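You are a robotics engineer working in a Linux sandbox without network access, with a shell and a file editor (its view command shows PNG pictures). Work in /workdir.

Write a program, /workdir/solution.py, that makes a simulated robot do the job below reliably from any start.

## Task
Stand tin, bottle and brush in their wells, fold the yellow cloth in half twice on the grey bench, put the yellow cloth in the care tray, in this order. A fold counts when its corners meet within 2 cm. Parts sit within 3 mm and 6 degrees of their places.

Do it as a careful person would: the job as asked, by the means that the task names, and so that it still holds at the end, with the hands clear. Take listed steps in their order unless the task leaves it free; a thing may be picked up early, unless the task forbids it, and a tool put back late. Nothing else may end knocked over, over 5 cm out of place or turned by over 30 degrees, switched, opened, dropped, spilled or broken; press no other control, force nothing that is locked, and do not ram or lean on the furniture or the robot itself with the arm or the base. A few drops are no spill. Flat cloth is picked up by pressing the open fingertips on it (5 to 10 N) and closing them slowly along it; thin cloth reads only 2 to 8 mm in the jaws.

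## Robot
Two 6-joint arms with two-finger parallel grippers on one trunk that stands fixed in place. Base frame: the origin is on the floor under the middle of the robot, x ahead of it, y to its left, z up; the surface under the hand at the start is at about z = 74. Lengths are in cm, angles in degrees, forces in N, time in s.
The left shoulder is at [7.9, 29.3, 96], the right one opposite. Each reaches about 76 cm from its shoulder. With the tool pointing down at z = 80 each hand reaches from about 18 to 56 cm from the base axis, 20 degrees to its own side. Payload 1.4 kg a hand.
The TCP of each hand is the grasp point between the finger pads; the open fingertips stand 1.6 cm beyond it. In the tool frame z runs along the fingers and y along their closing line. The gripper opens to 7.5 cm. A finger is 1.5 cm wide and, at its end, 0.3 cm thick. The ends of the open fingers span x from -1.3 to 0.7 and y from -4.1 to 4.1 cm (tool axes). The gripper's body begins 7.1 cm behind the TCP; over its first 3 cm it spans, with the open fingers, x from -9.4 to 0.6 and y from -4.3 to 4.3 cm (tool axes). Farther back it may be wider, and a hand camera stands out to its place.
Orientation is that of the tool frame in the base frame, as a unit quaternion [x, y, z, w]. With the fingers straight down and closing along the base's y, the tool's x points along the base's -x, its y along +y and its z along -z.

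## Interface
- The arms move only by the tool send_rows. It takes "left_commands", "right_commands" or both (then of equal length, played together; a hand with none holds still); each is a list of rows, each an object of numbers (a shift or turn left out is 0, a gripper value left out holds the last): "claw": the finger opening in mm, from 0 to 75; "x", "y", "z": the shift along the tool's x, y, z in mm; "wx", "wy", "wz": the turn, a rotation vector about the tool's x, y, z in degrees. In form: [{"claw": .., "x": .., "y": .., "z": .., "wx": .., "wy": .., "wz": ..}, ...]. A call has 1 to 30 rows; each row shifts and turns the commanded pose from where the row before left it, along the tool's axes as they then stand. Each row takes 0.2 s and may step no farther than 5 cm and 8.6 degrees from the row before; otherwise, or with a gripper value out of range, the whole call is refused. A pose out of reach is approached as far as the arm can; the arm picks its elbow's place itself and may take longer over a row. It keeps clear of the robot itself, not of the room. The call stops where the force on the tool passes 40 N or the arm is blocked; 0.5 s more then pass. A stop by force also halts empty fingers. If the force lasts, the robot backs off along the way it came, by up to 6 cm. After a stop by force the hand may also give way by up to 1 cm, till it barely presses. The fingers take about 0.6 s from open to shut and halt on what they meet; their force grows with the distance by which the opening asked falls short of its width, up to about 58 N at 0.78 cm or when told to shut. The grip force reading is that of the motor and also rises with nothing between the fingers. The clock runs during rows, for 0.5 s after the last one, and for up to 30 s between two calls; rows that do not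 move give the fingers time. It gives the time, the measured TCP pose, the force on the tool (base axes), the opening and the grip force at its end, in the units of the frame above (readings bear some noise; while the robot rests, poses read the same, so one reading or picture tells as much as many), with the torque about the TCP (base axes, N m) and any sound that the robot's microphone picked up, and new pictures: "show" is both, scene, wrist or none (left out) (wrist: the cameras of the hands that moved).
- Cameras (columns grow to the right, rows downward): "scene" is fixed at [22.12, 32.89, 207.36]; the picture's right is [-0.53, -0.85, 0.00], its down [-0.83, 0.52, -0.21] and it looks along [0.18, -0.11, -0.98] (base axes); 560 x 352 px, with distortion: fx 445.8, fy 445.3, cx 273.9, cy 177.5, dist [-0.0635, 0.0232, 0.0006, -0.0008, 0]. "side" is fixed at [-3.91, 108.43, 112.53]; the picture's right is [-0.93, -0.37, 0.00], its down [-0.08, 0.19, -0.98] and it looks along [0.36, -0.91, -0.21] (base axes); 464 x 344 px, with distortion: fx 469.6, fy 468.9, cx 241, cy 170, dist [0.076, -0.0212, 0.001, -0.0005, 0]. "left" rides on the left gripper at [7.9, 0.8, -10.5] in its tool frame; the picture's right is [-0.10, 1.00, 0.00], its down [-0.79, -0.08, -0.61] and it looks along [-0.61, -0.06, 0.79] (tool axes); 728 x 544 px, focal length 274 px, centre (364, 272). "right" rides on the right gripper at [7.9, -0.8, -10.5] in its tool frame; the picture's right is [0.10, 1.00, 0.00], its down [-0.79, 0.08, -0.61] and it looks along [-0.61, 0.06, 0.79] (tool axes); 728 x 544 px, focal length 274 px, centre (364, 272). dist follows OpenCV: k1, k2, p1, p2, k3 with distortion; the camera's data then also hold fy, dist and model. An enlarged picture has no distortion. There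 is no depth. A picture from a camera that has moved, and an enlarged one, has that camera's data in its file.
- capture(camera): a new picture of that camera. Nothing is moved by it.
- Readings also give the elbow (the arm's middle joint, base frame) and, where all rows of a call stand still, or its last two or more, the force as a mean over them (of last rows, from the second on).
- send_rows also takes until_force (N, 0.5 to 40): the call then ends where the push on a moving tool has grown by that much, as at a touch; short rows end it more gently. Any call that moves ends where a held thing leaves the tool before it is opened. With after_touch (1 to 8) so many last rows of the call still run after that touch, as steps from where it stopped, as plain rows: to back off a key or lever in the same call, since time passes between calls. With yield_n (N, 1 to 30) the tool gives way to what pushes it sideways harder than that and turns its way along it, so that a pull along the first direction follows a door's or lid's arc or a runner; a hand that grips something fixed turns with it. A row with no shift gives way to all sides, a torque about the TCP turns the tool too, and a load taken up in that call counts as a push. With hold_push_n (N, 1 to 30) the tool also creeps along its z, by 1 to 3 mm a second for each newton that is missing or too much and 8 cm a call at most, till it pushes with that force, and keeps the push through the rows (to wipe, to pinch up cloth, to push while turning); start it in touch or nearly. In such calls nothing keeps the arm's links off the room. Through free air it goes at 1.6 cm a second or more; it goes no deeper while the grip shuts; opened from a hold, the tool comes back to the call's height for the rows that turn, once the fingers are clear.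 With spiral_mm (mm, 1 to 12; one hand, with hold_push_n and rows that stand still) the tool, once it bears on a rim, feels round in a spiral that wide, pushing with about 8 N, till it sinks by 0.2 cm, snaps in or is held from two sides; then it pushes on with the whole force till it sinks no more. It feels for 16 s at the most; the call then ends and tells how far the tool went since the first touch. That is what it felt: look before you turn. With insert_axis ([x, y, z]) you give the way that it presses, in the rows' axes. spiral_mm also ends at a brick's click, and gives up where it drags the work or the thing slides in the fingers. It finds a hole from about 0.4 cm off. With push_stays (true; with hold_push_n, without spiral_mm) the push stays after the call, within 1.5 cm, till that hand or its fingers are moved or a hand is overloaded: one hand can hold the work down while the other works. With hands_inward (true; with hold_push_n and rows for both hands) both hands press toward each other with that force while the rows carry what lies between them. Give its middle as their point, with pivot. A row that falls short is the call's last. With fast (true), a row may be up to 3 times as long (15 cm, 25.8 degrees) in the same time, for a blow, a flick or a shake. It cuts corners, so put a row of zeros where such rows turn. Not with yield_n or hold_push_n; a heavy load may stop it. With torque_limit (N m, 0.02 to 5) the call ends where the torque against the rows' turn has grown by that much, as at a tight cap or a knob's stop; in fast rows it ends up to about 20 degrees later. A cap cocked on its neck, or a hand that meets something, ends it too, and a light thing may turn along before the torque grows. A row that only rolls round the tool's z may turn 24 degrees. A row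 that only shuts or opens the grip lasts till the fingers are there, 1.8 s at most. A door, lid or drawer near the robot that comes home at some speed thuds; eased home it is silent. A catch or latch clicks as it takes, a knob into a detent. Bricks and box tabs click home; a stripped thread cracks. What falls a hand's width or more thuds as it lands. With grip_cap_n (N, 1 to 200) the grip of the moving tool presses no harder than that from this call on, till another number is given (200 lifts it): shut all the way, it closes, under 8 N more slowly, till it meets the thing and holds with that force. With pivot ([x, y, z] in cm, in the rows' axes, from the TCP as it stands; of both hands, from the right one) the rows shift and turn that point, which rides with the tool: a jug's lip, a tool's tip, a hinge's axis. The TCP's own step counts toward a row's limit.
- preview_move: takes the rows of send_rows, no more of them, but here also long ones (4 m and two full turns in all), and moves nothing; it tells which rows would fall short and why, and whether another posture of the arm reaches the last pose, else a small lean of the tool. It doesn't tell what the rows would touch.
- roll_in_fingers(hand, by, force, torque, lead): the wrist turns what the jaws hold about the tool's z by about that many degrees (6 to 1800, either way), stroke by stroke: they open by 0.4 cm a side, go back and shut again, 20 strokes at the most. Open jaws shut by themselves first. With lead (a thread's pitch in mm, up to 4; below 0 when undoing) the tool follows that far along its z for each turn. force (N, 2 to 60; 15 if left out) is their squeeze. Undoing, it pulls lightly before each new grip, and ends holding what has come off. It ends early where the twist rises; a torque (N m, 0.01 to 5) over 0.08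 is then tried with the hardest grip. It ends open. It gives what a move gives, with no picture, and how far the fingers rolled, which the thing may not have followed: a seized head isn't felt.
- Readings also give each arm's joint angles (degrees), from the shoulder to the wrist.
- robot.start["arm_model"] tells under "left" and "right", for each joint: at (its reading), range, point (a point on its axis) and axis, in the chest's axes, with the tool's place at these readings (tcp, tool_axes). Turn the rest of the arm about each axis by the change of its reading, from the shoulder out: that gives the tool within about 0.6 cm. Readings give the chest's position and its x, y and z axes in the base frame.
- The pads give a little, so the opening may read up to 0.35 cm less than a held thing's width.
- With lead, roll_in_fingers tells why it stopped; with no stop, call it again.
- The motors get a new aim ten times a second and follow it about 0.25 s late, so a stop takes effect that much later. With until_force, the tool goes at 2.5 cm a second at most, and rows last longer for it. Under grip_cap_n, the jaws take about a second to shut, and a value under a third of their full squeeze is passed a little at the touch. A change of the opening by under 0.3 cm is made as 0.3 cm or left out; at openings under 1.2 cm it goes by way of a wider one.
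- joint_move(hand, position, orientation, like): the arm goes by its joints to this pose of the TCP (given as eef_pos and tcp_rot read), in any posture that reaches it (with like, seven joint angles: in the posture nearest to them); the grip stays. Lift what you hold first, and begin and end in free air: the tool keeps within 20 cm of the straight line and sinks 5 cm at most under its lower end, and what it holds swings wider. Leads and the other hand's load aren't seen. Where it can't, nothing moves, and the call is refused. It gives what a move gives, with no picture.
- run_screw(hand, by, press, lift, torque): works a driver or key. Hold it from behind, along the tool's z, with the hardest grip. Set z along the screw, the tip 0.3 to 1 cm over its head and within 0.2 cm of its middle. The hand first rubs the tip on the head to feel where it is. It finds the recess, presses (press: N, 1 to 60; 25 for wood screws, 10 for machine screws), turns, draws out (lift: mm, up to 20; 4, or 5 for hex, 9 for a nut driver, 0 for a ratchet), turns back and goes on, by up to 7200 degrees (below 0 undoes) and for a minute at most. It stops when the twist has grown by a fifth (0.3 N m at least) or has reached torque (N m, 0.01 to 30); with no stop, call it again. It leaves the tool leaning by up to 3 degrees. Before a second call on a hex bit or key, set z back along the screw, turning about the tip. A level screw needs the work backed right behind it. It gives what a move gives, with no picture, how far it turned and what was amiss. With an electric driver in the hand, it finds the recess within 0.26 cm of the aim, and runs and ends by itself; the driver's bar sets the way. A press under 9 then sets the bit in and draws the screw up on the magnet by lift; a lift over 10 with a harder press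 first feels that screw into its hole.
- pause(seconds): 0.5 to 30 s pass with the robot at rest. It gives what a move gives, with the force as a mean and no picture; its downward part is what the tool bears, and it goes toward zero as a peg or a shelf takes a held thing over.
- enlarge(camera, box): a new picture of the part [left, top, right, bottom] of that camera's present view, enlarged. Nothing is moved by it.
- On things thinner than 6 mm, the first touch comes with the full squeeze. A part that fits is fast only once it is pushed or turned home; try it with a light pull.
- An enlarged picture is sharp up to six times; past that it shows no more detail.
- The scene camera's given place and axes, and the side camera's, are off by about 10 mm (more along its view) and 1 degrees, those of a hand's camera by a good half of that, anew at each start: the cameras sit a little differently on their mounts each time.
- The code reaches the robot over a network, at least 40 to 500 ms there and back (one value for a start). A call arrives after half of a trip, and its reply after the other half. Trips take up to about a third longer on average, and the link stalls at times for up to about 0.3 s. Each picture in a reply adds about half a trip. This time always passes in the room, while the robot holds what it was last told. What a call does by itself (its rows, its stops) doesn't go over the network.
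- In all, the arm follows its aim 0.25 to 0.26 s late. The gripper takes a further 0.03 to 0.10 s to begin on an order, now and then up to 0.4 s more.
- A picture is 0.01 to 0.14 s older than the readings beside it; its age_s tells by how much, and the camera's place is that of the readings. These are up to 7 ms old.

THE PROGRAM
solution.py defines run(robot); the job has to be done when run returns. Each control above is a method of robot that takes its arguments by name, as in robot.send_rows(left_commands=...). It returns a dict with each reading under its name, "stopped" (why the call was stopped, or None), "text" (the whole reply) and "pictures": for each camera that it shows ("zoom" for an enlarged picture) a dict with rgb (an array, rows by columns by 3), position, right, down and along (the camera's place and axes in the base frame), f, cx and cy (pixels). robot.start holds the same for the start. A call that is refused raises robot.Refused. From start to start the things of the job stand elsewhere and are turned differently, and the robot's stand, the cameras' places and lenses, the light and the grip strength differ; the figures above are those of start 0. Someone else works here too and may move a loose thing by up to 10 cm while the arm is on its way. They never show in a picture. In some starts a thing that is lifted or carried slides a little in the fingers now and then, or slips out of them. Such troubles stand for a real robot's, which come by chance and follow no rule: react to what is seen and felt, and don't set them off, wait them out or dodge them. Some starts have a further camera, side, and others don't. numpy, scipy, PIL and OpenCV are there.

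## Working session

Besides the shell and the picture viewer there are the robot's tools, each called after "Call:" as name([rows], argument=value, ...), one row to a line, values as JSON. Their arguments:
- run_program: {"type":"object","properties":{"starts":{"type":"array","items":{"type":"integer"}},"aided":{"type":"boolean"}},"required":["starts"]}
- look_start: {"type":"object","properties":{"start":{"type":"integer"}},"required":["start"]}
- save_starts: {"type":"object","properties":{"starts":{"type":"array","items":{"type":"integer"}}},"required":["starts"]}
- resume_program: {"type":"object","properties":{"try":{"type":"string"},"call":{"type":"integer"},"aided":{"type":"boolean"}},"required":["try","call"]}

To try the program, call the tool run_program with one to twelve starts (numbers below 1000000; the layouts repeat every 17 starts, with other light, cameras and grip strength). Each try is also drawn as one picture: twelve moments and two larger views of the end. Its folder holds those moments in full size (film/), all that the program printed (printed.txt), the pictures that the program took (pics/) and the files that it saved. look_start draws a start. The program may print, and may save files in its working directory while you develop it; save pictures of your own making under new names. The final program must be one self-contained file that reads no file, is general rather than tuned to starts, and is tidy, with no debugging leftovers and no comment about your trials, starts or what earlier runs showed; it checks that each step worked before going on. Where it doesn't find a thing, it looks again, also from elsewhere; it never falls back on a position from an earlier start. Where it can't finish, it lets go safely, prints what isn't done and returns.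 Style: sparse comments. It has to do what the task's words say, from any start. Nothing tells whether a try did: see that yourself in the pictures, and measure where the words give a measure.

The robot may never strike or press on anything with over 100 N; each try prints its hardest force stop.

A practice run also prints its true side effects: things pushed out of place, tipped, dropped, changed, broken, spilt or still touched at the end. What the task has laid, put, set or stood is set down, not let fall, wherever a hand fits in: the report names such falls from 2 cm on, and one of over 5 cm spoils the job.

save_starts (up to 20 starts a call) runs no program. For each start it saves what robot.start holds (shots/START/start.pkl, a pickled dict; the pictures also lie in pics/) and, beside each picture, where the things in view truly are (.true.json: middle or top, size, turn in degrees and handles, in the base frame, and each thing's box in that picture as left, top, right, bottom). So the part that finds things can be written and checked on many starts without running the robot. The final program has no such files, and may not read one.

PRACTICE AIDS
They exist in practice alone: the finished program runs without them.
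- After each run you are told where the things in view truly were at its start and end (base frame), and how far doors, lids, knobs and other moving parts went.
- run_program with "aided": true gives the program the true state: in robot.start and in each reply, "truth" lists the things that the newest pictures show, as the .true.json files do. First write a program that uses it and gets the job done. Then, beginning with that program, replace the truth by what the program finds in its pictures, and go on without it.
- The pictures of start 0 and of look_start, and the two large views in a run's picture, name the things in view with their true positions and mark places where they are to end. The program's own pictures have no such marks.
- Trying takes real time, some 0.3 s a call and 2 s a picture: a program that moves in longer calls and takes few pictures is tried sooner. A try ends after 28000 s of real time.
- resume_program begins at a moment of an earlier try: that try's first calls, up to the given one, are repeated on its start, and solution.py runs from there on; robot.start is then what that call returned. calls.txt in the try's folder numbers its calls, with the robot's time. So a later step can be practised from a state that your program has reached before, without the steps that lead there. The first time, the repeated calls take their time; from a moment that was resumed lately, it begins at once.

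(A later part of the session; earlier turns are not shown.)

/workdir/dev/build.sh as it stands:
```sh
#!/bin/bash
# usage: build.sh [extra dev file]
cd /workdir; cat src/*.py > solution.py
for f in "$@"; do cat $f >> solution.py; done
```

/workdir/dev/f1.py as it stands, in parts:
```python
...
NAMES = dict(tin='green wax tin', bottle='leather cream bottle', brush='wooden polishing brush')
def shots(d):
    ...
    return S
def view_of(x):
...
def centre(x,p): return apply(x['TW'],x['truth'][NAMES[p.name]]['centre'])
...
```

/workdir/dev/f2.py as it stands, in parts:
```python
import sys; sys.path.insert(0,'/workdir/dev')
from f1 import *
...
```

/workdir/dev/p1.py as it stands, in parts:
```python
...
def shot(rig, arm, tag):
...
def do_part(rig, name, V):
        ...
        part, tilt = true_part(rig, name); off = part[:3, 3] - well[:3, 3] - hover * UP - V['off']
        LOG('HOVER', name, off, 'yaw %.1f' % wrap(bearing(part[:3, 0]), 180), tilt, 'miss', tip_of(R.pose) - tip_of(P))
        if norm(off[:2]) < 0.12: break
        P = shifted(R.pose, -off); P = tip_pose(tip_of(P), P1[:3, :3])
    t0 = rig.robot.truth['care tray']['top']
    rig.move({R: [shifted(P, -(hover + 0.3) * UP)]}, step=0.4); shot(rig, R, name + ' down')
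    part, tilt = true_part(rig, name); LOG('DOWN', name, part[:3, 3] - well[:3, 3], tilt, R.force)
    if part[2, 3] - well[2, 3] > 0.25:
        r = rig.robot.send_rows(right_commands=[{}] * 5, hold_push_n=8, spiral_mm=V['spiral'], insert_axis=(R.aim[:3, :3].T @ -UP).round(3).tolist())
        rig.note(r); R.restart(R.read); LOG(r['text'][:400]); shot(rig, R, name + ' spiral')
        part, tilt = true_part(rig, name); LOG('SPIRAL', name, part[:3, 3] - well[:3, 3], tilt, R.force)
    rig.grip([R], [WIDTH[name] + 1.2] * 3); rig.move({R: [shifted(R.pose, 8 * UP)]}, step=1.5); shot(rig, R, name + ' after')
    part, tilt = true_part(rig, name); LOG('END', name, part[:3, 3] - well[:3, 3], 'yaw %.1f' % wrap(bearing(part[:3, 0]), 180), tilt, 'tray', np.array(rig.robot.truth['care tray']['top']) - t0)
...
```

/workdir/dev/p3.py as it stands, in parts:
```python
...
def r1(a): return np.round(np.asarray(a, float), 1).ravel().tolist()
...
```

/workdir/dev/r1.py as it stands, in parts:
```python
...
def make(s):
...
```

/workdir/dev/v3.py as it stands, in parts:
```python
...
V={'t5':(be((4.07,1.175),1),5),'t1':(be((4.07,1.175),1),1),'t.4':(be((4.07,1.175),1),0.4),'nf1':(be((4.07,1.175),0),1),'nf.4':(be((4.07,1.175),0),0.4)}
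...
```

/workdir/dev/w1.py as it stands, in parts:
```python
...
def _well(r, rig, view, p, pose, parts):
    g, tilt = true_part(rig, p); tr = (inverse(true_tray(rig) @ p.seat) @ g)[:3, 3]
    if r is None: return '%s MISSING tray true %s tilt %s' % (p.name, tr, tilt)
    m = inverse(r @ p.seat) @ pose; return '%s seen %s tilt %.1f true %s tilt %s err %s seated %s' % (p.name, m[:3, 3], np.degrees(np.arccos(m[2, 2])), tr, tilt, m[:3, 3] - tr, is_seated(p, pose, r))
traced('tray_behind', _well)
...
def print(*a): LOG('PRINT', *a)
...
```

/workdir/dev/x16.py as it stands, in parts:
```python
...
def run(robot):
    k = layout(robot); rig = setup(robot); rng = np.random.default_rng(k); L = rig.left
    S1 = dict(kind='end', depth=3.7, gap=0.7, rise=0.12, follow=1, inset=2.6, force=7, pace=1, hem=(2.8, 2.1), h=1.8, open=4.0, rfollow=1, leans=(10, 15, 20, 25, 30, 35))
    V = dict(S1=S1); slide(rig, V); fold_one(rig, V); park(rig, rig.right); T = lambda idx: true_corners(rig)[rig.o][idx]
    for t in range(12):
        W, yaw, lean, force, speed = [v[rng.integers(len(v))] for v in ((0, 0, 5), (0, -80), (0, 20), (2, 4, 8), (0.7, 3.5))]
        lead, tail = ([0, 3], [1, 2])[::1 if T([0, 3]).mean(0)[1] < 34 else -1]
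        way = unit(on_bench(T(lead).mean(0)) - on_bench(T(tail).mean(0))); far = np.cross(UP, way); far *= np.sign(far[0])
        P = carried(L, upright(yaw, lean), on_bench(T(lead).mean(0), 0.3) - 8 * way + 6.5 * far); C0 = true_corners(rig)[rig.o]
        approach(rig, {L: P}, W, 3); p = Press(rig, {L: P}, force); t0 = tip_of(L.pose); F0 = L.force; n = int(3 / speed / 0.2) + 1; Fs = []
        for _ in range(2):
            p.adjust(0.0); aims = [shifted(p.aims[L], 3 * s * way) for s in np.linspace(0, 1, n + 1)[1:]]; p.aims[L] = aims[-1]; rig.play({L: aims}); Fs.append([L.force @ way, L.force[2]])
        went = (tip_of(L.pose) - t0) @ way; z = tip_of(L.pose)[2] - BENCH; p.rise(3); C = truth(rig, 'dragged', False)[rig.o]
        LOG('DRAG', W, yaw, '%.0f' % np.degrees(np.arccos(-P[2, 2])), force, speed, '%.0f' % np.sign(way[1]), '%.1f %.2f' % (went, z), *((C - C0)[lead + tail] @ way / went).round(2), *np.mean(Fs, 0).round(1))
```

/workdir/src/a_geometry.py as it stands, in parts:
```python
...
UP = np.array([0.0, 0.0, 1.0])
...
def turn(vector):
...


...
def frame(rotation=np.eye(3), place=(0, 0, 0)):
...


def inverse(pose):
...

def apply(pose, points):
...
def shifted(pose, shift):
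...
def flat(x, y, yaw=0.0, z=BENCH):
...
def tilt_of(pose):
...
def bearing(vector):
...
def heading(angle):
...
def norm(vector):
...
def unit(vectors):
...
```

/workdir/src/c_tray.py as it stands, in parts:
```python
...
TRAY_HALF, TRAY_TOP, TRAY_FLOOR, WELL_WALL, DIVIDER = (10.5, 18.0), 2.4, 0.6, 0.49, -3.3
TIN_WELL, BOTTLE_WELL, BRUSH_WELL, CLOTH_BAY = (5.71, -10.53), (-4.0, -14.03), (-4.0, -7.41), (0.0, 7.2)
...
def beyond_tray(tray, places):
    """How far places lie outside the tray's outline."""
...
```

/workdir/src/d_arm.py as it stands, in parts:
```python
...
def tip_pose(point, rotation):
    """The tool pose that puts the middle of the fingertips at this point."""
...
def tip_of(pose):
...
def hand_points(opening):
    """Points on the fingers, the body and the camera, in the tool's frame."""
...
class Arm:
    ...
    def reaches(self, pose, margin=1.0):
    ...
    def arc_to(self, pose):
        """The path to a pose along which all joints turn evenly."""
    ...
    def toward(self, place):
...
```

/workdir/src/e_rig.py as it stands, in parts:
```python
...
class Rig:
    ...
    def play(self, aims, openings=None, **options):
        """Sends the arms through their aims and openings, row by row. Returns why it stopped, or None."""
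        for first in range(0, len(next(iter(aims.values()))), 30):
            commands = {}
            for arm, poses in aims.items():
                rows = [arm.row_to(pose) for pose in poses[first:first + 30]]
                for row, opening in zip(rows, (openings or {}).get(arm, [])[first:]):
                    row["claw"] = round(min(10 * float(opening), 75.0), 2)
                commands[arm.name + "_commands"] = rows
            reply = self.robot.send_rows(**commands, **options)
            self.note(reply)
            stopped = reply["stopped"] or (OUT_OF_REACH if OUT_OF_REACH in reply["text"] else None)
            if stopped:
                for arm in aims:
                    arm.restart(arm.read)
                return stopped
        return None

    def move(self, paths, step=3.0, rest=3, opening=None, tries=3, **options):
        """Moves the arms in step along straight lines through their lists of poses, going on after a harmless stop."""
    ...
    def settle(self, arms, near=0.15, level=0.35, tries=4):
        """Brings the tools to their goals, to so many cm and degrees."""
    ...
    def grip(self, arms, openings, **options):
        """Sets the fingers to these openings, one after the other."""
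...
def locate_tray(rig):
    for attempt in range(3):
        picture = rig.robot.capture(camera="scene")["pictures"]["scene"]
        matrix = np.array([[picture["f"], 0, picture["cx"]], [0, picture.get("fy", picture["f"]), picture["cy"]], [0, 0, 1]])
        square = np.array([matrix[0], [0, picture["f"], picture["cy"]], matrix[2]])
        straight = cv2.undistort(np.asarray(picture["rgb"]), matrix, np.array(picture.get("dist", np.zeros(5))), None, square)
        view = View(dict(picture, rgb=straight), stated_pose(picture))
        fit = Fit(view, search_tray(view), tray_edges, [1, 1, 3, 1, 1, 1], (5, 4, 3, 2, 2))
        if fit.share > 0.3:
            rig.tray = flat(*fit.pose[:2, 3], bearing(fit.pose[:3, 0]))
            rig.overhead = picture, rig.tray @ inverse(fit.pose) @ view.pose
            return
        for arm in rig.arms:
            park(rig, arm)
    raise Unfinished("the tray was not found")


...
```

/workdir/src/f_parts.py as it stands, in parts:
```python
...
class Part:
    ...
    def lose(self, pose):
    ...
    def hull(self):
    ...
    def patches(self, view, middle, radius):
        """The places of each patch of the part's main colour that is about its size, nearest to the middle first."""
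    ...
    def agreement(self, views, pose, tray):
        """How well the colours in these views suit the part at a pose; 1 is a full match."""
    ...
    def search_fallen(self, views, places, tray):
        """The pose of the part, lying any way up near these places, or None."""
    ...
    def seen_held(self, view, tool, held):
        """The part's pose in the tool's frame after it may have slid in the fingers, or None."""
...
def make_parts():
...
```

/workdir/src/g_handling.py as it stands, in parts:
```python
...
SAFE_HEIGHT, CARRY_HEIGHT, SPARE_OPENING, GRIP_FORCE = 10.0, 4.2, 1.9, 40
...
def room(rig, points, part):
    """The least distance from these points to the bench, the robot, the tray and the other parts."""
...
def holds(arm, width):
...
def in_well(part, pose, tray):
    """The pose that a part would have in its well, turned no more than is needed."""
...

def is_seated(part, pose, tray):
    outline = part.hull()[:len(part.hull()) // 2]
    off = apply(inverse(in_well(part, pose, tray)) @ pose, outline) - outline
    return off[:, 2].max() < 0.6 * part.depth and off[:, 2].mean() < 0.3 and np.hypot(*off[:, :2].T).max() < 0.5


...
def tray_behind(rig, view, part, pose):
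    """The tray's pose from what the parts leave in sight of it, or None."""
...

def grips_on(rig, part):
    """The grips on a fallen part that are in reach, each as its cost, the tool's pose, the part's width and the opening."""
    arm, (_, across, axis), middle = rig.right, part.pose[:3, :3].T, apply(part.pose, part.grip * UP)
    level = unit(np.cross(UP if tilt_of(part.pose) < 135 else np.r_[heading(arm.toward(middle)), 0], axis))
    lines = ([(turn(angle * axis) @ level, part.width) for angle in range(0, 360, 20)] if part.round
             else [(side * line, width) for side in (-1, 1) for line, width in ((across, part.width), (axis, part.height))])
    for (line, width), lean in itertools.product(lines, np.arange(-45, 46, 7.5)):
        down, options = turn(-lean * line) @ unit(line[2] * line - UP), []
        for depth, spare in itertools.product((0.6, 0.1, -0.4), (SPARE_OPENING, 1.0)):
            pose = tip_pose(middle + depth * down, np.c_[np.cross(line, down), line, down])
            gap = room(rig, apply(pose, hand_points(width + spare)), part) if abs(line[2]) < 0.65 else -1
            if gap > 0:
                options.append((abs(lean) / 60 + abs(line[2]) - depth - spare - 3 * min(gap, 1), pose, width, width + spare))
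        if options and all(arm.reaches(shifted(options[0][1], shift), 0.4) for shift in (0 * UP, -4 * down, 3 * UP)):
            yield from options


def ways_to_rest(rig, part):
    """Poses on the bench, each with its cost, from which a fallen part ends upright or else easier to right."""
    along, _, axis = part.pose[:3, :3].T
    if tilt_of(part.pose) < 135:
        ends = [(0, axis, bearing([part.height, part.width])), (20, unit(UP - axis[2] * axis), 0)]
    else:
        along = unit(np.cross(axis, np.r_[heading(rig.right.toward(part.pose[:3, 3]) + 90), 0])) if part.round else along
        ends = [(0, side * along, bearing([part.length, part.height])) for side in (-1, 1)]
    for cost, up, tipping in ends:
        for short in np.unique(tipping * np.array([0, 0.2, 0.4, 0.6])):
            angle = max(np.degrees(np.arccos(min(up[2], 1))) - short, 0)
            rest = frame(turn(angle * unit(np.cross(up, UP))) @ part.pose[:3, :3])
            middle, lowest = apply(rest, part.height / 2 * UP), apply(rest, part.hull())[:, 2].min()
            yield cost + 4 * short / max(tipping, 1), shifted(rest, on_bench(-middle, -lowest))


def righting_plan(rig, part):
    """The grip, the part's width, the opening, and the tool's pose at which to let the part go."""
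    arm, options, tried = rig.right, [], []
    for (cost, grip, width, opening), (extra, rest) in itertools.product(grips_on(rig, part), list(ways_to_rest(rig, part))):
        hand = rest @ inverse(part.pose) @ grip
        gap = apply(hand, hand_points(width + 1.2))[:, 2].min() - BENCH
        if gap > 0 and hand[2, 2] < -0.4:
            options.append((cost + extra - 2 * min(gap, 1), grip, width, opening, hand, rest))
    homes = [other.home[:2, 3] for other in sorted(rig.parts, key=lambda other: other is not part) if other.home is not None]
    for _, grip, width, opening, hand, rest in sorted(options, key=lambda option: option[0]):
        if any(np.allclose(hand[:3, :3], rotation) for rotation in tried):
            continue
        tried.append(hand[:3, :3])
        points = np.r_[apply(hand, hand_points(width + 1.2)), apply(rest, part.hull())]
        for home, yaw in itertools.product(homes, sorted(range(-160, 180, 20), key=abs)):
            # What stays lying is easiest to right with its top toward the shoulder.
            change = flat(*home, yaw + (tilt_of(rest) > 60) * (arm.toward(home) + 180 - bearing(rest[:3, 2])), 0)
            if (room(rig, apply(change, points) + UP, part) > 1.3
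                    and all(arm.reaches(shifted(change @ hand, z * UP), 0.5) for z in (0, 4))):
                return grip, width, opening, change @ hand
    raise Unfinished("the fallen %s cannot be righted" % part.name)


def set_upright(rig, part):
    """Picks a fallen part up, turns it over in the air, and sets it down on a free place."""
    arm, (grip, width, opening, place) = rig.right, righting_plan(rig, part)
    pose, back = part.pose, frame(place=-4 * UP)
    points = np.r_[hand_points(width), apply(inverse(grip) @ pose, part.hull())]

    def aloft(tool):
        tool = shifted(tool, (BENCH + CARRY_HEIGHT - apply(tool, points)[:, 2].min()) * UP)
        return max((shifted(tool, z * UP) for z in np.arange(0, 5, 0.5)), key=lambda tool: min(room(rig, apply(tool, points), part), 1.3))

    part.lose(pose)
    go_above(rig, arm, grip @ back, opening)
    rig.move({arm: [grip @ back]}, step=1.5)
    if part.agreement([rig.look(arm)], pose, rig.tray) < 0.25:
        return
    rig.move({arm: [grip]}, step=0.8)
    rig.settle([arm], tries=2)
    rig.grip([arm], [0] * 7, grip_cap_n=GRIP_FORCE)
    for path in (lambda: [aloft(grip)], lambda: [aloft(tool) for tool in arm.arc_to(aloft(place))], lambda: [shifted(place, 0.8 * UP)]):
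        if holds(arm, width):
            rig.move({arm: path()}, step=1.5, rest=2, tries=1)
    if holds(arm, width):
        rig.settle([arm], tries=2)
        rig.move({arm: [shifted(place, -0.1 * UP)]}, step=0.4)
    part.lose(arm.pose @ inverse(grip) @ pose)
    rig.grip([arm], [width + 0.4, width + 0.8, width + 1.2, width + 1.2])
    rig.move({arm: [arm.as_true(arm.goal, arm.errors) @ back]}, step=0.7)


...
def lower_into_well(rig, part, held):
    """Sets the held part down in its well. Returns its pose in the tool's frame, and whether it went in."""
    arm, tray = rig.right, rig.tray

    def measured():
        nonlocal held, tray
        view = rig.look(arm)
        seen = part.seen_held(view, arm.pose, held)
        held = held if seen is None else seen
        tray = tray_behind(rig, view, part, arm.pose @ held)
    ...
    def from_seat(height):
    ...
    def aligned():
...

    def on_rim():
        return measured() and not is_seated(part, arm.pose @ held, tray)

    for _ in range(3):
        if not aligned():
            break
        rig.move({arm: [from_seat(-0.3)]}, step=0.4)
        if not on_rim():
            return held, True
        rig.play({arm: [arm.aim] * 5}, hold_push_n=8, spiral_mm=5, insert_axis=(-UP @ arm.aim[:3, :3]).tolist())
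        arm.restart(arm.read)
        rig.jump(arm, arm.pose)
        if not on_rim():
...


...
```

```bash
cd /workdir; show(){ sed -E 's/real=[0-9.]* //; s/T=\[[^]]*\]//; s/right_commands/R/; s/send_rows//' | cut -c1-150; }; echo S2; sed -n '/^RIGHTING/,$p' runs/072_start2/dbg.txt | head -12 | show; echo S3;  sed -n '/^RIGHTING/,$p' runs/072_start3/dbg.txt | head -12 | show; echo S13; grep -A13 'RIGHTING_PLAN lean 33' runs/072_start13/dbg.txt | show; echo S4; sed -n '/^FIND_PART tin.*1.6/,/^PUT_BACK/p' runs/072_start4/dbg.txt | tail -n +12 | head -70 | grep -v capture | show
```

```text
S2
RIGHTING_PLAN lean 17>53 open 1.9 rest 90 at [30.4, -12.5, 77.0]
  #61 joint_move t=94.9 {'hand': 'right'} r p=[47.82, -21.83, 90.83] F=[-6.0, 0.7, -0.7]  w=7.44 g=0 
  #62  t=96.1 {'R': 2} r p=[47.59, -21.76, 90.89] F=[-5.2, 0.5, -0.8]  w=7.44 g=0 
  #63  t=97.9 {'R': 5} r p=[47.68, -21.79, 84.8] F=[-2.6, 0.4, 0.2]  w=7.44 g=0 
  #64  t=99.6 {'R': 5} r p=[47.67, -21.84, 82.05] F=[1.0, 0.1, 0.9]  w=7.44 g=0 
  #65 capture t=99.6 {'camera': 'right'} 
  #66  t=101.9 {'R': 5} r p=[47.63, -21.83, 84.89] F=[0.1, -0.1, -1.7]  w=7.44 g=0 
  #67 joint_move t=103.2 {'hand': 'right'} r p=[45.75, -19.47, 90.69] F=[2.8, 0.8, 1.1]  w=7.44 g=0 
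  #68  t=104.4 {'R': 2} r p=[46.43, -19.9, 90.58] F=[2.6, 1.5, 1.4]  w=7.44 g=0 
  #69  t=106.1 {'R': 5} r p=[46.27, -19.92, 85.29] F=[-0.6, -0.9, 0.3]  w=7.44 g=0 
  #70 capture t=106.1 {'camera': 'right'} 
  #71 joint_move t=108.1 {'hand': 'right'} r p=[45.93, -20.39, 89.57] F=[0.5, 0.3, -2.1]  w=7.44 g=0 
S3
RIGHTING_PLAN lean 20>20 open 1.9 rest 90 at [38.4, -19.3, 76.0]
  #138 joint_move t=192.8 {'hand': 'right'} r p=[57.17, -37.39, 90.96] F=[-4.9, 0.1, -0.3]  w=7.36 g=0 
  #139  t=193.9 {'R': 2} r p=[57.3, -37.26, 91.04] F=[-0.6, 0.2, 0.4]  w=7.36 g=0 
  #140  t=195.6 {'R': 5} r p=[56.5, -36.97, 84.7] F=[-0.1, -0.3, 0.7]  w=5.26 g=0 
  #141  t=197.6 {'R': 6} r p=[56.75, -37.01, 81.54] F=[1.1, -0.2, 1.4]  w=5.26 g=0 
  #142 capture t=197.6 {'camera': 'right'} 
  #143  t=200.6 {'R': 9} r p=[57.86, -36.8, 77.61] F=[-5.1, 1.3, 0.4]  w=5.26 g=0 
  #144  t=201.9 {'R': 3} r p=[58.22, -36.53, 77.68] F=[0.6, 0.4, 0.4]  w=5.26 g=0 
  #145  t=203.2 {'R': 3} r p=[58.2, -36.46, 77.72] F=[2.8, -1.4, -0.3]  w=5.26 g=0 
  #146  t=206.2 {'R': 7, 'grip_cap_n': 40} r p=[58.08, -36.34, 77.78] F=[0.4, -0.7, -0.5]  w=2.55 g=36 
  #147  t=207.7 {'R': 4} r p=[58.08, -36.34, 77.79] F=[1.0, -0.5, 0.2]  w=4.37 g=0 
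  #148  t=210.3 {'R': 9} r p=[56.8, -36.71, 80.94] F=[5.7, -0.8, -1.1]  w=4.37 g=0 
S13
RIGHTING_PLAN lean 33>5 open 1.9 rest 0 at [25.2, -21.3, 75.2]
  #209 joint_move t=315.1 {'hand': 'right'} r p=[26.57, -23.06, 89.42] F=[1.1, -0.6, -0.7]  w=7.40 g=0 
  #210  t=316.2 {'R': 2} r p=[26.77, -23.34, 89.57] F=[0.1, -0.1, -2.1]  w=7.40 g=0 
  #211  t=318.0 {'R': 5} r p=[26.56, -23.47, 84.82] F=[0.4, 0.1, 1.4]  w=5.10 g=0 
  #212  t=320.0 {'R': 6} r p=[26.71, -23.42, 81.25] F=[0.3, 0.0, 1.7]  w=5.10 g=0 
  #213 capture t=320.0 {'camera': 'right'} 
  #214  t=322.3 {'R': 5} r p=[26.91, -23.37, 85.2] F=[0.1, 1.1, -1.7]  w=5.10 g=0 
  #215  t=324.4 {'R': 7} r p=[29.25, -24.84, 84.98] F=[-1.6, -0.5, -0.2]  w=7.40 g=0 
  #216 capture t=324.4 {'camera': 'right'} 
  #217 joint_move t=326.7 {'hand': 'right'} r p=[29.73, -24.74, 89.63] F=[-0.1, -0.3, -1.3]  w=7.40 g=0 
  #218  t=327.9 {'R': 2} r p=[29.52, -24.7, 89.61] F=[-0.3, 0.9, -2.0]  w=7.40 g=0 
  #219  t=329.7 {'R': 5} r p=[29.49, -24.66, 84.94] F=[-0.3, 0.1, 1.5]  w=7.40 g=0 
  #220 capture t=329.7 {'camera': 'right'} 
INSPECT brush at [-13.1, -5.2, 2.9] t21 err [-0.1, -0.2, 0.1] t27
S4
  #65  t=94.3 {'R': 3} r p=[58.68, -30.12, 77.25] F=[0.5, 0.0, 0.3]  w=7.37 g=0 
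  #66  t=95.7 {'R': 3} r p=[58.77, -30.08, 77.59] F=[-6.6, -1.0, 1.0]  w=7.37 g=0 
  #67  t=97.0 {'R': 3} r p=[58.76, -30.06, 77.61] F=[-1.3, 0.2, -0.8]  w=7.37 g=0 
  #69  t=100.3 {'R': 7, 'grip_cap_n': 40} r p=[58.7, -30.1, 77.38] F=[7.0, 0.8, 0.5]  w=5.42 g=36 
PICK_UP tin True w 5.42
  #71  t=102.5 {'R': 4} r p=[58.23, -30.08, 79.38] F=[5.3, -0.4, -1.3]  w=5.42 g=35 
  #72  t=103.8 {'R': 3} r p=[57.5, -30.13, 79.2] F=[3.1, -1.0, -1.5]  w=5.42 g=35 
  #73  t=105.2 {'R': 3} r p=[57.06, -30.2, 79.22] F=[6.7, 0.8, -1.1]  w=5.42 g=36 
  #74  t=108.8 {'R': 14} r p=[62.02, -34.65, 80.17] F=[-5.8, 0.8, -0.6]  w=5.42 g=35 
  #75  t=110.2 {'R': 3} r p=[62.53, -34.78, 80.07] F=[-5.5, 1.6, -0.2]  w=5.42 g=35 
  #77  t=112.6 {'R': 5} r p=[62.6, -34.94, 78.78] F=[-1.9, 0.8, 1.1]  w=5.42 g=35 
  #78  t=114.0 {'R': 3} r p=[62.52, -35.22, 78.34] F=[-0.6, 0.6, 0.4]  w=5.42 g=35 
  #79  t=115.4 {'R': 3} r p=[62.45, -35.1, 78.24] F=[-5.3, 0.4, 0.2]  w=5.42 g=35 
  #80  t=116.7 {'R': 3} r p=[62.44, -35.1, 78.24] F=[-4.8, 1.0, 0.1]  w=5.42 g=35 
  #81  t=118.1 {'R': 3} r p=[62.45, -35.1, 78.23] F=[-4.6, 1.4, 0.7]  w=5.42 g=35 
  #83  t=120.4 {'R': 4} r p=[62.33, -34.99, 78.12] F=[-1.2, -1.1, 1.4]  w=5.42 g=35 
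  #84  t=121.8 {'R': 3} r p=[62.29, -35.0, 77.95] F=[-1.9, 0.3, 0.6]  w=5.42 g=36 
  #85  t=123.2 {'R': 3} r p=[62.36, -34.98, 77.96] F=[-1.9, 0.1, 0.7]  w=5.42 g=35 
  #86  t=124.5 {'R': 3} r p=[62.44, -34.96, 77.91] F=[-2.4, 0.4, 1.2]  w=5.42 g=36 
  #87  t=125.9 {'R': 3} r p=[62.66, -34.99, 78.02] F=[4.0, -0.8, -1.0]  w=5.42 g=35 
  #89  t=128.2 {'R': 4} r p=[62.46, -34.95, 77.87] F=[1.1, 0.2, -1.0]  w=5.42 g=36 
  #90  t=129.5 {'R': 3} r p=[62.29, -34.9, 77.88] F=[-2.6, 0.1, -1.1]  w=5.42 g=35 
  #91  t=130.9 {'R': 3} r p=[62.41, -34.93, 77.98] F=[0.6, -1.0, -1.7]  w=5.42 g=35 
  #92  t=132.3 {'R': 3} r p=[62.42, -34.92, 77.99] F=[-1.2, 0.0, -1.5]  w=5.42 g=36 
  #93  t=133.6 {'R': 3} r p=[62.44, -34.92, 78.03] F=[-1.7, -0.3, -0.7]  w=5.42 g=35 
  #95  t=135.9 {'R': 4} r p=[62.47, -34.9, 78.09] F=[0.4, 0.4, -1.7]  w=5.42 g=35 
  #96  t=137.2 {'R': 3} r p=[62.47, -34.89, 78.09] F=[1.5, -1.1, -1.2]  w=5.42 g=35 
  #97  t=138.6 {'R': 3} r p=[62.54, -34.89, 77.96] F=[4.5, 0.0, -0.9]  w=5.42 g=35 
  #98  t=140.0 {'R': 3} r p=[62.39, -34.87, 77.94] F=[-0.2, 0.3, -1.9]  w=5.42 g=35 
  #99  t=141.4 {'R': 3} r p=[62.41, -34.85, 78.12] F=[-2.8, -0.6, -2.2]  w=5.42 g=36 
  #101  t=144.2 {'R': 7} r p=[62.31, -34.84, 77.39] F=[-6.4, -0.8, 5.2]  w=5.42 g=35 
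  #103  t=162.3 {'R': 5, 'hold_push_n': 8, 'spiral_mm': 5, 'insert_axis': [0.47827105550657084, -0.013925250759325889, 0.878101864737754]} r p=[62.08,
  #104 joint_move t=163.4 {'hand': 'right'} r p=[62.25, -35.13, 77.0] F=[-0.6, 1.1, 3.3]  w=5.42 g=35 
  #105  t=164.6 {'R': 2} r p=[62.27, -35.13, 77.02] F=[-0.9, -0.9, 1.3]  w=5.42 g=35 
  #108  t=167.8 {'R': 5} r p=[62.25, -35.14, 78.03] F=[-6.6, 1.2, 0.7]  w=5.42 g=35 
  #109  t=169.2 {'R': 3} r p=[62.45, -35.2, 78.27] F=[-6.7, 0.6, 0.5]  w=5.42 g=35 
  #110  t=170.6 {'R': 3} r p=[62.29, -35.21, 78.19] F=[2.5, 0.1, -0.4]  w=5.42 g=35 
  #111  t=171.9 {'R': 3} r p=[62.4, -35.19, 78.08] F=[3.7, 0.2, -1.1]  w=5.42 g=36 
  #112  t=173.3 {'R': 3} r p=[62.39, -35.19, 78.09] F=[2.1, -0.3, -1.0]  w=5.42 g=35 
  #114  t=175.7 {'R': 4} r p=[62.7, -35.55, 77.7] F=[-6.0, 1.0, 0.5]  w=5.42 g=36 
  #115  t=177.1 {'R': 3} r p=[62.88, -35.56, 77.77] F=[-5.4, 0.0, 1.4]  w=5.42 g=35 
  #116  t=178.5 {'R': 3} r p=[63.03, -35.49, 77.82] F=[-6.6, 1.0, 0.2]  w=5.42 g=36 
  #118  t=180.8 {'R': 4} r p=[62.54, -35.14, 77.35] F=[6.1, -1.0, -1.5]  w=5.42 g=35 
  #119  t=182.2 {'R': 3} r p=[62.16, -35.05, 77.59] F=[5.7, -1.2, -1.9]  w=5.42 g=35 
  #120  t=183.6 {'R': 3} r p=[62.1, -35.09, 77.69] F=[-0.8, 0.2, -2.8]  w=5.42 g=35 
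  #121  t=184.9 {'R': 3} r p=[62.66, -35.12, 78.26] F=[3.0, -0.3, -2.4]  w=5.42 g=35 
  #122  t=186.3 {'R': 3} r p=[62.26, -35.09, 77.94] F=[5.3, -0.8, -1.5]  w=5.42 g=35 
  #124  t=188.7 {'R': 4} r p=[61.93, -35.07, 77.61] F=[5.4, -0.3, -1.2]  w=5.42 g=35 
  #125  t=190.0 {'R': 3} r p=[61.94, -35.07, 77.65] F=[4.1, -0.1, -2.1]  w=5.42 g=35 
  #126  t=191.4 {'R': 3} r p=[61.99, -35.17, 78.02] F=[5.2, 0.2, -2.0]  w=5.42 g=35 
  #127  t=192.8 {'R': 3} r p=[62.02, -35.17, 78.06] F=[1.7, -0.4, -2.4]  w=5.42 g=35 
  #128  t=194.2 {'R': 3} r p=[62.06, -35.18, 78.08] F=[1.0, 0.2, -2.8]  w=5.42 g=36 
  #130  t=197.3 {'R': 8} r p=[62.58, -35.32, 76.89] F=[-6.3, 1.1, 2.2]  w=5.42 g=35 
  #132  t=216.1 {'R': 5, 'hold_push_n': 8, 'spiral_mm': 5, 'insert_axis': [0.5540205443470949, 0.029463293020962386, 0.8319814606141838]} r p=[63.26, 
  #133 joint_move t=217.1 {'hand': 'right'} r p=[63.42, -35.5, 77.05] F=[-1.5, 0.2, 3.6]  w=5.42 g=35 
```

```bash
cd /workdir; cat > dev/shot.py <<'E'
import sys; sys.path.insert(0,'/workdir/dev')
from f1 import *
# usage: shot.py run_start:n,n ... -> t.png
tiles=[]
for a in sys.argv[1:]:
    d,ns=a.split(':'); S=shots('runs/'+d)
    for n in ns.split(','):
        x=min(S,key=lambda x:abs(x['n']-int(n))); im=cv2.imread(x['f'])[20:400,144:584].copy()
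        cv2.putText(im,'%s #%d'%(d[4:],x['n']),(4,16),0,0.5,(0,0,255),1); tiles.append(im)
while len(tiles)%3: tiles.append(0*tiles[0])
cv2.imwrite('t.png',np.vstack([np.hstack(tiles[i:i+3]) for i in range(0,len(tiles),3)]))
E
python3 dev/shot.py 072_start4:68,70,100,102 072_start2:65 072_start13:213; python3 - <<'E'
import sys; sys.path.insert(0,'/workdir/dev')
from f1 import *
p=make_parts()[0]
for x in shots('runs/072_start4'):
    if 60<x['n']<175:
        t=x['truth'][NAMES['tin']]; T=x['truth']['care tray']
        print(x['n'],np.array(t['centre']),t.get('tilt'),'tool',apply(inverse(x['tool']),centre(x,p)),'tray',T['top'],T['yaw'])
E
```

```text
63 [ 59.1 -30.6  76.5] 0 tool [1.33 0.13 3.66] tray [57.5, -17.0, 74.6] -90.0
68 [ 59.1 -30.6  76.5] 0 tool [0.06 0.09 1.62] tray [57.5, -17.0, 74.6] -90.0
70 [ 58.9 -30.7  76.5] 0 tool [-0.09 -0.06  1.44] tray [57.5, -17.0, 74.6] -90.0
76 [ 63.1 -34.3  79. ] 1 tool [-0.03  0.31  1.38] tray [57.5, -17.0, 74.6] -90.0
82 [ 63.  -34.9  77.2] 1 tool [-0.06  0.01  1.35] tray [57.5, -17.0, 74.6] -90.0
88 [ 63.2 -34.8  76.9] 1 tool [0.   0.   1.43] tray [57.5, -17.0, 74.6] -90.0
94 [ 63.  -34.8  76.9] 1 tool [-0.03 -0.06  1.45] tray [57.5, -17.0, 74.6] -90.0
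100 [ 62.9 -34.7  77. ] 1 tool [ 0.03 -0.04  1.4 ] tray [57.5, -17.0, 74.6] -90.0
102 [ 62.9 -34.7  76.5] 1 tool [-0.17 -0.04  1.26] tray [57.5, -17.0, 74.6] -90.0
106 [ 63.  -35.   76.2] 9 tool [-0.15 -0.02  1.34] tray [57.4, -17.3, 74.6] -90.0
107 [ 63.  -35.   76.2] 9 tool [-0.15 -0.02  1.34] tray [57.4, -17.3, 74.6] -90.0
113 [ 62.9 -34.9  77. ] 1 tool [0.05 0.11 1.39] tray [57.4, -17.3, 74.6] -90.0
117 [ 63.6 -35.4  76.9] 2 tool [-0.09 -0.06  1.31] tray [57.4, -17.3, 74.6] -90.0
123 [ 62.8 -34.7  76.8] 2 tool [0.06 0.22 1.44] tray [57.3, -17.2, 74.6] -90.0
129 [ 62.6 -34.7  76.9] 2 tool [0.08 0.3  1.46] tray [57.3, -17.2, 74.6] -90.0
131 [ 63.1 -35.1  76. ] 2 tool [-0.06  0.05  1.24] tray [57.4, -17.3, 74.6] -90.0
135 [ 64.1 -35.1  76.3] 10 tool [-0.06  0.25  1.26] tray [58.3, -17.5, 74.6] -89.0
136 [ 64.1 -35.1  76.3] 10 tool [-0.06  0.25  1.26] tray [58.3, -17.5, 74.6] -89.0
141 [ 64.2 -35.   77.3] 2 tool [-0.02  0.31  1.31] tray [58.3, -17.5, 74.6] -89.0
147 [ 64.3 -35.1  77.1] 1 tool [-0.04  0.3   1.3 ] tray [58.3, -17.5, 74.6] -89.0
149 [ 64.3 -35.2  76.1] 1 tool [-0.05  0.28  1.28] tray [58.3, -17.5, 74.6] -89.0
153 [ 65.7 -35.3  76.2] 4 tool [-0.05  0.18  1.34] tray [59.0, -17.8, 74.6] -87.0
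160 [ 65.6 -35.3  75.8] 0 tool [ 1.1  -0.32  5.43] tray [58.9, -17.8, 74.6] -87.0
168 [ 65.6 -35.3  75.8] 0 tool [1.93 1.49 9.22] tray [58.9, -17.8, 74.6] -87.0
172 [ 65.6 -35.3  75.8] 0 tool [ 2.71 -1.99  9.14] tray [58.9, -17.8, 74.6] -87.0
```

View /workdir/t.png

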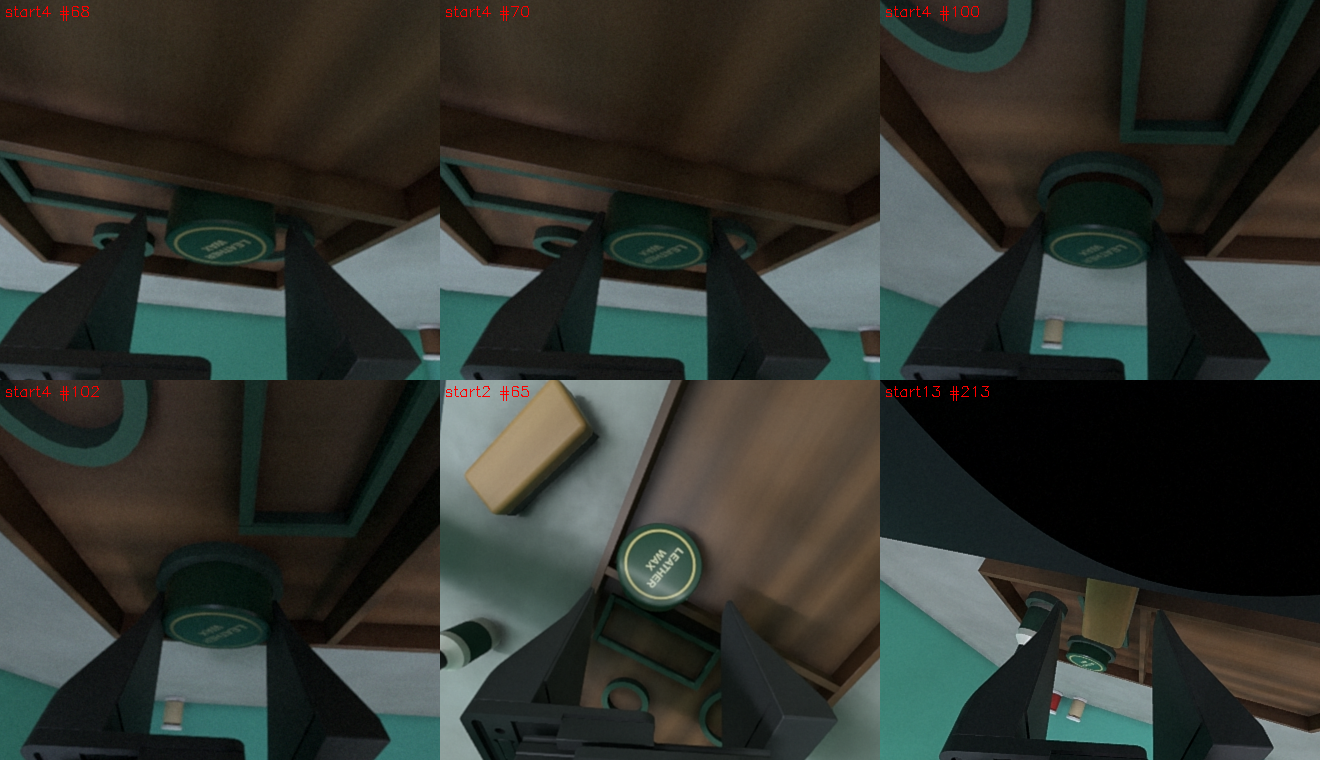

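```bash
cd /workdir; dev/build.sh; python3 - <<'E'
import sys; sys.path.insert(0,'/workdir/dev')
from f1 import *
class R: pass
rig=R(); rig.parts=P=make_parts(); p=P[0]
held=None
for x in shots('runs/072_start4'):
    if 68<x['n']<150:
        c=centre(x,p); g=flat(c[0],c[1],0,c[2]-1.2); T=x['truth']['care tray']; tt=x['TW']@flat(*T['top'][:2],T['yaw']+90)@flat(0,-7.2,0,0)
        v=view_of(x); rig.tray=x['tray']
        held=inverse(x['tool'])@g if held is None else held
        s=p.seen_held(v,x['tool'],held); held=held if s is None else s; pose=x['tool']@held
        tr=tray_behind(rig,v,p,pose)
        print(x['n'],s is not None,'tin err',apply(pose,1.2*UP)-c,'tilt %.1f'%tilt_of(pose),'tray err',None if tr is None else (tr@p.seat-tt@p.seat)[:3,3],None if tr is None else round(tilt_of(tr),1),'rig.tray',(x['tray']-tt)[:2,3])
for d,n,k in (('072_start2',65,0),('072_start13',213,2)):
    S=shots('runs/'+d); i=[x['n'] for x in S].index(n); p=P[k]; V=[view_of(x) for x in S[i-2:i+1]]; c=centre(S[i],p)
    r=p.search_fallen(V[:2],p.patches(V[0],c,10)[0],S[i]['tray']); print(d,[round(p.agreement([v],r,S[i]['tray']),2) for v in V],[round(p.agreement([V[2]],shifted(r,[0,s,0]),S[i]['tray']),2) for s in (1,2,4,8)])
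E
```

```text
70 True tin err [0.03 0.05 0.19] tilt 0.8 tray err [0.07 0.05 0.16] 0.5 rig.tray [-0.  0.]
76 True tin err [ 0.03 -0.33  0.16] tilt 0.5 tray err [-0.05 -0.32  0.1 ] 0.2 rig.tray [-0.  0.]
82 True tin err [ 0.06 -0.04  0.11] tilt 0.2 tray err [-0.08 -0.06  0.1 ] 0.3 rig.tray [-0.  0.]
88 True tin err [ 0.09 -0.03  0.21] tilt 0.7 tray err [-0.01  0.03  0.2 ] 0.5 rig.tray [-0.  0.]
94 True tin err [0.06 0.04 0.21] tilt 0.3 tray err [-0.01  0.05  0.23] 0.4 rig.tray [-0.  0.]
100 True tin err [0.18 0.01 0.18] tilt 0.1 tray err [-0.03  0.06  0.23] 0.4 rig.tray [-0.  0.]
102 True tin err [-0.03  0.01 -0.01] tilt 0.4 tray err [-0.07  0.04  0.02] 0.2 rig.tray [-0.  0.]
106 True tin err [-0.02  0.01  0.06] tilt 10.0 tray err [-0.06  0.04  0.06] 0.2 rig.tray [0.09 0.3 ]
107 True tin err [-0.08  0.01  0.07] tilt 9.9 tray err [-0.05  0.04  0.06] 0.2 rig.tray [0.09 0.3 ]
113 True tin err [-0.56  0.05  0.51] tilt 1.8 tray err [-0.03 -0.09  0.22] 0.5 rig.tray [0.09 0.3 ]
117 True tin err [0.03 0.05 0.08] tilt 2.0 tray err [-0.06  0.07  0.09] 0.4 rig.tray [0.09 0.3 ]
123 True tin err [ 0.06 -0.24  0.27] tilt 0.1 tray err [-0.12 -0.18  0.28] 0.5 rig.tray [0.2 0.2]
129 True tin err [-0.52 -0.16  0.57] tilt 2.0 tray err [-0.12 -0.28  0.27] 0.5 rig.tray [0.2 0.2]
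131 True tin err [ 0.06 -0.08  0.05] tilt 1.5 tray err [-0.1  -0.03  0.06] 0.3 rig.tray [0.09 0.3 ]
135 True tin err [ 0.14 -0.3   0.06] tilt 11.7 tray err [-0.06 -0.27  0.07] 0.2 rig.tray [-0.94  0.48]
136 False tin err [ 0.14 -0.3   0.06] tilt 11.7 tray err [-0.03 -0.27  0.07] 0.3 rig.tray [-0.02 -0.24]
141 True tin err [ 0.02 -0.33  0.13] tilt 0.2 tray err [-0.03 -0.3   0.15] 0.3 rig.tray [-0.02 -0.24]
147 True tin err [-0.04 -0.31  0.13] tilt 0.2 tray err [-0.06 -0.32  0.09] 0.3 rig.tray [-0.02 -0.24]
149 True tin err [ 0.27 -0.34  0.03] tilt 0.8 tray err [-0.06 -0.34  0.04] 0.3 rig.tray [-0.02 -0.24]
072_start2 [np.float64(1.17), np.float64(0.9), np.float64(0.12)] [np.float64(-0.13), np.float64(-0.25), np.float64(-0.46), np.float64(-0.76)]
072_start13 [np.float64(0.84), np.float64(0.64), np.float64(-0.23)] [np.float64(-0.4), np.float64(-0.53), np.float64(-0.78), np.float64(-0.9)]
```

```bash
cd /workdir; python3 - <<'E'
def sub(f,a,b,n=1):
    s=open(f).read(); assert a in s,(f,a); open(f,'w').write(s.replace(a,b) if n==0 else s.replace(a,b,n))
f='src/g_handling.py'
s=open(f).read()
a=s.index('def grips_on'); b=s.index('def ways_to_rest')
s=s[:a]+'''def grips_on(rig, part):
    """The grips on a fallen part that are in reach, each as its cost, the tool's pose, the part's width and the opening."""
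    arm, (along, across, axis), middle = rig.right, part.pose[:3, :3].T, apply(part.pose, part.grip * UP)
    if part.round:
        across = unit(np.cross(UP if tilt_of(part.pose) < 135 else np.r_[heading(arm.toward(middle)), 0], axis))
    for angle, lean in itertools.product(range(0, 360, 15), np.arange(-45, 46, 7.5)):
        line = turn(angle * (axis if part.round else along)) @ across
        down, options = turn(-lean * line) @ unit(line[2] * line - UP), []
        if abs(line[2]) > 0.65:
            continue
        width = part.width if part.round else round(part.width * abs(line @ across) + part.height * abs(line @ axis), 1)
        askew = 0 if part.round else 6 * abs((line @ across) * (line @ axis))
        for depth, spare in itertools.product((0.6, 0.1, -0.4), (SPARE_OPENING, 1.0)):
            pose = tip_pose(middle + depth * down, np.c_[np.cross(line, down), line, down])
            gap = room(rig, apply(pose, hand_points(width + spare)), part)
            cost = askew + abs(lean) / 60 + abs(line[2]) - depth - spare - 3 * min(gap, 1) + 25 * (gap < 0)
            if gap > -0.5:
                options.append((cost, pose, width, width + spare))
        if options and all(arm.reaches(shifted(options[0][1], shift), 0.4) for shift in (0 * UP, -4 * down, 3 * UP)):
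            yield from options


'''+s[b:]
open(f,'w').write(s)
sub(f,'''        ends = [(0, axis, bearing([part.height, part.width])), (20, unit(UP - axis[2] * axis), 0)]
''','''        ends = [(0, axis, bearing([part.height, part.width]))] + [(20, unit(UP - axis[2] * axis), 0)] * (tilt_of(part.pose) > 50)
''')
sub(f,'''    homes = [other.home[:2, 3] for other in sorted(rig.parts, key=lambda other: other is not part) if other.home is not None]
''','''    homes = [other.home[:2, 3] + (0, aside) for aside in (0, -5, 5) for other in rig.parts if other.home is not None]
    homes = sorted(homes, key=lambda home: norm(home - part.home[:2, 3])) + [apply(rig.tray, np.r_[CLOTH_BAY, 0])[:2]]
''')
sub(f,'''            change = flat(*home, yaw + (tilt_of(rest) > 60) * (arm.toward(home) + 180 - bearing(rest[:3, 2])), 0)
''','''            yaw += (tilt_of(rest) > 60) * (arm.toward(home) + 180 - bearing(rest[:3, 2]))
            change = flat(*home, yaw, TRAY_FLOOR * (beyond_tray(rig.tray, home) < 0))
''')
sub(f,'rig.tray) < 0.25:','rig.tray) < -0.4:')
sub(f,'''    for path in (lambda: [aloft(grip)], lambda: [aloft(tool) for tool in arm.arc_to(aloft(place))], lambda: [shifted(place, 0.8 * UP)]):
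        if holds(arm, width):
            rig.move({arm: path()}, step=1.5, rest=2, tries=1)
    if holds(arm, width):
        rig.settle([arm], tries=2)
        rig.move({arm: [shifted(place, -0.1 * UP)]}, step=0.4)
    part.lose(arm.pose @ inverse(grip) @ pose)
    rig.grip([arm], [width + 0.4, width + 0.8, width + 1.2, width + 1.2])
''','''    if held():
        rig.move({arm: [aloft(grip)]}, step=1.5, rest=2, tries=1)
    if held():
        rig.move({arm: [aloft(tool) for tool in arm.arc_to(aloft(place))] + [shifted(place, 0.8 * UP)]}, step=1.5, tries=1)
    if held():
        rig.settle([arm], tries=2)
        rig.move({arm: [shifted(place, -0.1 * UP)]}, step=0.4)
        width = arm.opening + 0.1
    part.lose(arm.pose @ inverse(grip) @ pose)
    rig.grip([arm], [width + 0.4, width + 0.8, width + 1.2, width + 1.2])
''')
sub(f,'''    part.lose(pose)
    go_above''','''    def held():
        return (part.width if part.round else part.height) - 0.6 < arm.opening < width + 0.4

    part.lose(pose)
    go_above''')
sub(f,'''def is_seated(part, pose, tray):
    outline = part.hull()[:len(part.hull()) // 2]
    off = apply(inverse(in_well(part, pose, tray)) @ pose, outline) - outline
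''','''def off_seat(part, pose, tray):
    """How far each point around the part's underside is from its place in the well."""
    outline = part.hull()[:len(part.hull()) // 2]
    return apply(inverse(in_well(part, pose, tray)) @ pose, outline) - outline


def is_seated(part, pose, tray):
    off = off_seat(part, pose, tray)
''')
sub(f,'''    def on_rim():
        return measured() and not is_seated(part, arm.pose @ held, tray)

    for _ in range(3):
        if not aligned():
            break
        rig.move({arm: [from_seat(-0.3)]}, step=0.4)
        if not on_rim():
            return held, True
''','''    for _ in range(2):
        if not aligned():
            return held, False
        rig.move({arm: [from_seat(-0.3)]}, step=0.4)
        if not measured() or is_seated(part, arm.pose @ held, tray):
            break
''')
sub(f,'''        if not on_rim():
            return held, True
    return held, False
''','''        if not measured() or off_seat(part, arm.pose @ held, tray)[:, 2].min() < 0.5 * part.depth:
            break
    return held, True
''')
sub(f,'Returns its pose in the tool\'s frame, and whether it went in.','Returns its pose in the tool\'s frame, and whether it got there.')
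E
dev/build.sh; cat > /tmp/t.py <<'E'
import sys; sys.path.insert(0,'/workdir/dev')
exec(open('/workdir/dev/r1.py').read().split("if __name__")[0])
rig=make(1); p=rig.parts[2]
for o in rig.parts[:2]: o.pose=rig.tray@o.seat
for roll in (30,45,49,59,75,90,-45,-59,-90):
    t=time.time(); pose=frame(turn([roll,0,0])); p.pose=shifted(pose,apply(rig.tray,[-4.1,-7.7,2.5])-apply(pose,1.4*UP))
    try: g,w,o,pl=righting_plan(rig,p); print(roll,'lean %.0f>%.0f w %.1f o %.1f rest %.0f'%(180-tilt_of(g),180-tilt_of(pl),w,o,tilt_of(pl@inverse(g)@p.pose)),'gap %.1f'%room(rig,apply(g,hand_points(o)),p),tip_of(pl).round(),'%.1fs'%(time.time()-t))
    except Unfinished: print(roll,'--')
rig=make(2); p=rig.parts[0]; p.home=flat(30.4,-12.5)
pose=frame(turn([-27,0,0])); p.pose=shifted(pose,apply(rig.tray,[-6.4,-1.4,2.9])-apply(pose,1.2*UP))
t=time.time();g,w,o,pl=righting_plan(rig,p); print('lean %.0f>%.0f w %.1f o %.1f rest %.0f'%(180-tilt_of(g),180-tilt_of(pl),w,o,tilt_of(pl@inverse(g)@p.pose)),'gap %.1f'%room(rig,apply(g,hand_points(o)),p),tip_of(pl).round(),time.time()-t)
E
python3 /tmp/t.py; timeout 40 python3 dev/r1.py 1 90 | cut -c1-150
```

```text
30 lean 33>15 w 3.2 o 5.1 rest 0 gap 0.3 [ 40. -30.  75.] 0.4s
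45 lean 33>16 w 3.8 o 5.7 rest 10 gap 0.3 [ 40. -30.  75.] 0.4s
49 lean 37>21 w 3.8 o 5.7 rest 0 gap 0.3 [ 40. -30.  76.] 0.3s
59 lean 8>32 w 4.0 o 5.0 rest 29 gap 1.0 [ 40. -30.  76.] 0.3s
75 lean 15>61 w 2.8 o 4.7 rest 29 gap 0.8 [ 40. -30.  76.] 0.3s
90 lean 8>61 w 2.8 o 4.7 rest 29 gap 1.1 [ 40. -30.  76.] 0.4s
-45 lean 31>17 w 3.8 o 5.7 rest 0 gap 0.1 [ 40. -30.  76.] 0.3s
-59 lean 15>34 w 4.0 o 5.9 rest 29 gap 0.8 [ 40. -30.  76.] 0.3s
-90 lean 8>61 w 2.8 o 4.7 rest 29 gap 0.9 [ 40. -30.  76.] 0.3s
lean 20>9 w 5.6 o 7.5 rest 0 gap 1.1 [ 30. -12.  75.] 1.0516471862792969
13 home [ 28. -33.] 0:5 30:5 60:5 90:10 120:5 150:5 180:10 210:5 240:0 270:0 300:0 330:0 0.4s
13 tray [ 38. -32.] 0:15 30:5 60:0 90:0 120:0 150:0 180:0 210:0 240:0 270:0 300:0 330:5 0.4s
0 home [ 30. -25.] 0:0 30:5 60:5 90:10 120:5 150:0 180:0 210:0 240:0 270:0 300:0 330:5 0.5s
0 tray [ 44. -27.] 0:15 30:15 60:0 90:0 120:0 150:0 180:0 210:0 240:0 270:0 300:5 330:15 0.5s
1 home [ 38. -39.] 0:15 30:10 60:15 90:5 120:0 150:0 180:0 210:0 240:0 270:0 300:0 330:5 0.5s
1 tray [ 54. -37.] 0:90>15 30:90>15 60:15 90:0 120:0 150:0 180:0 210:0 240:0 270:0 300:15 330:90>15 0.5s
16 home [ 42. -39.] 0:15 30:15 60:5 90:5 120:5 150:0 180:0 210:0 240:0 270:0 300:0 330:10 0.4s
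```

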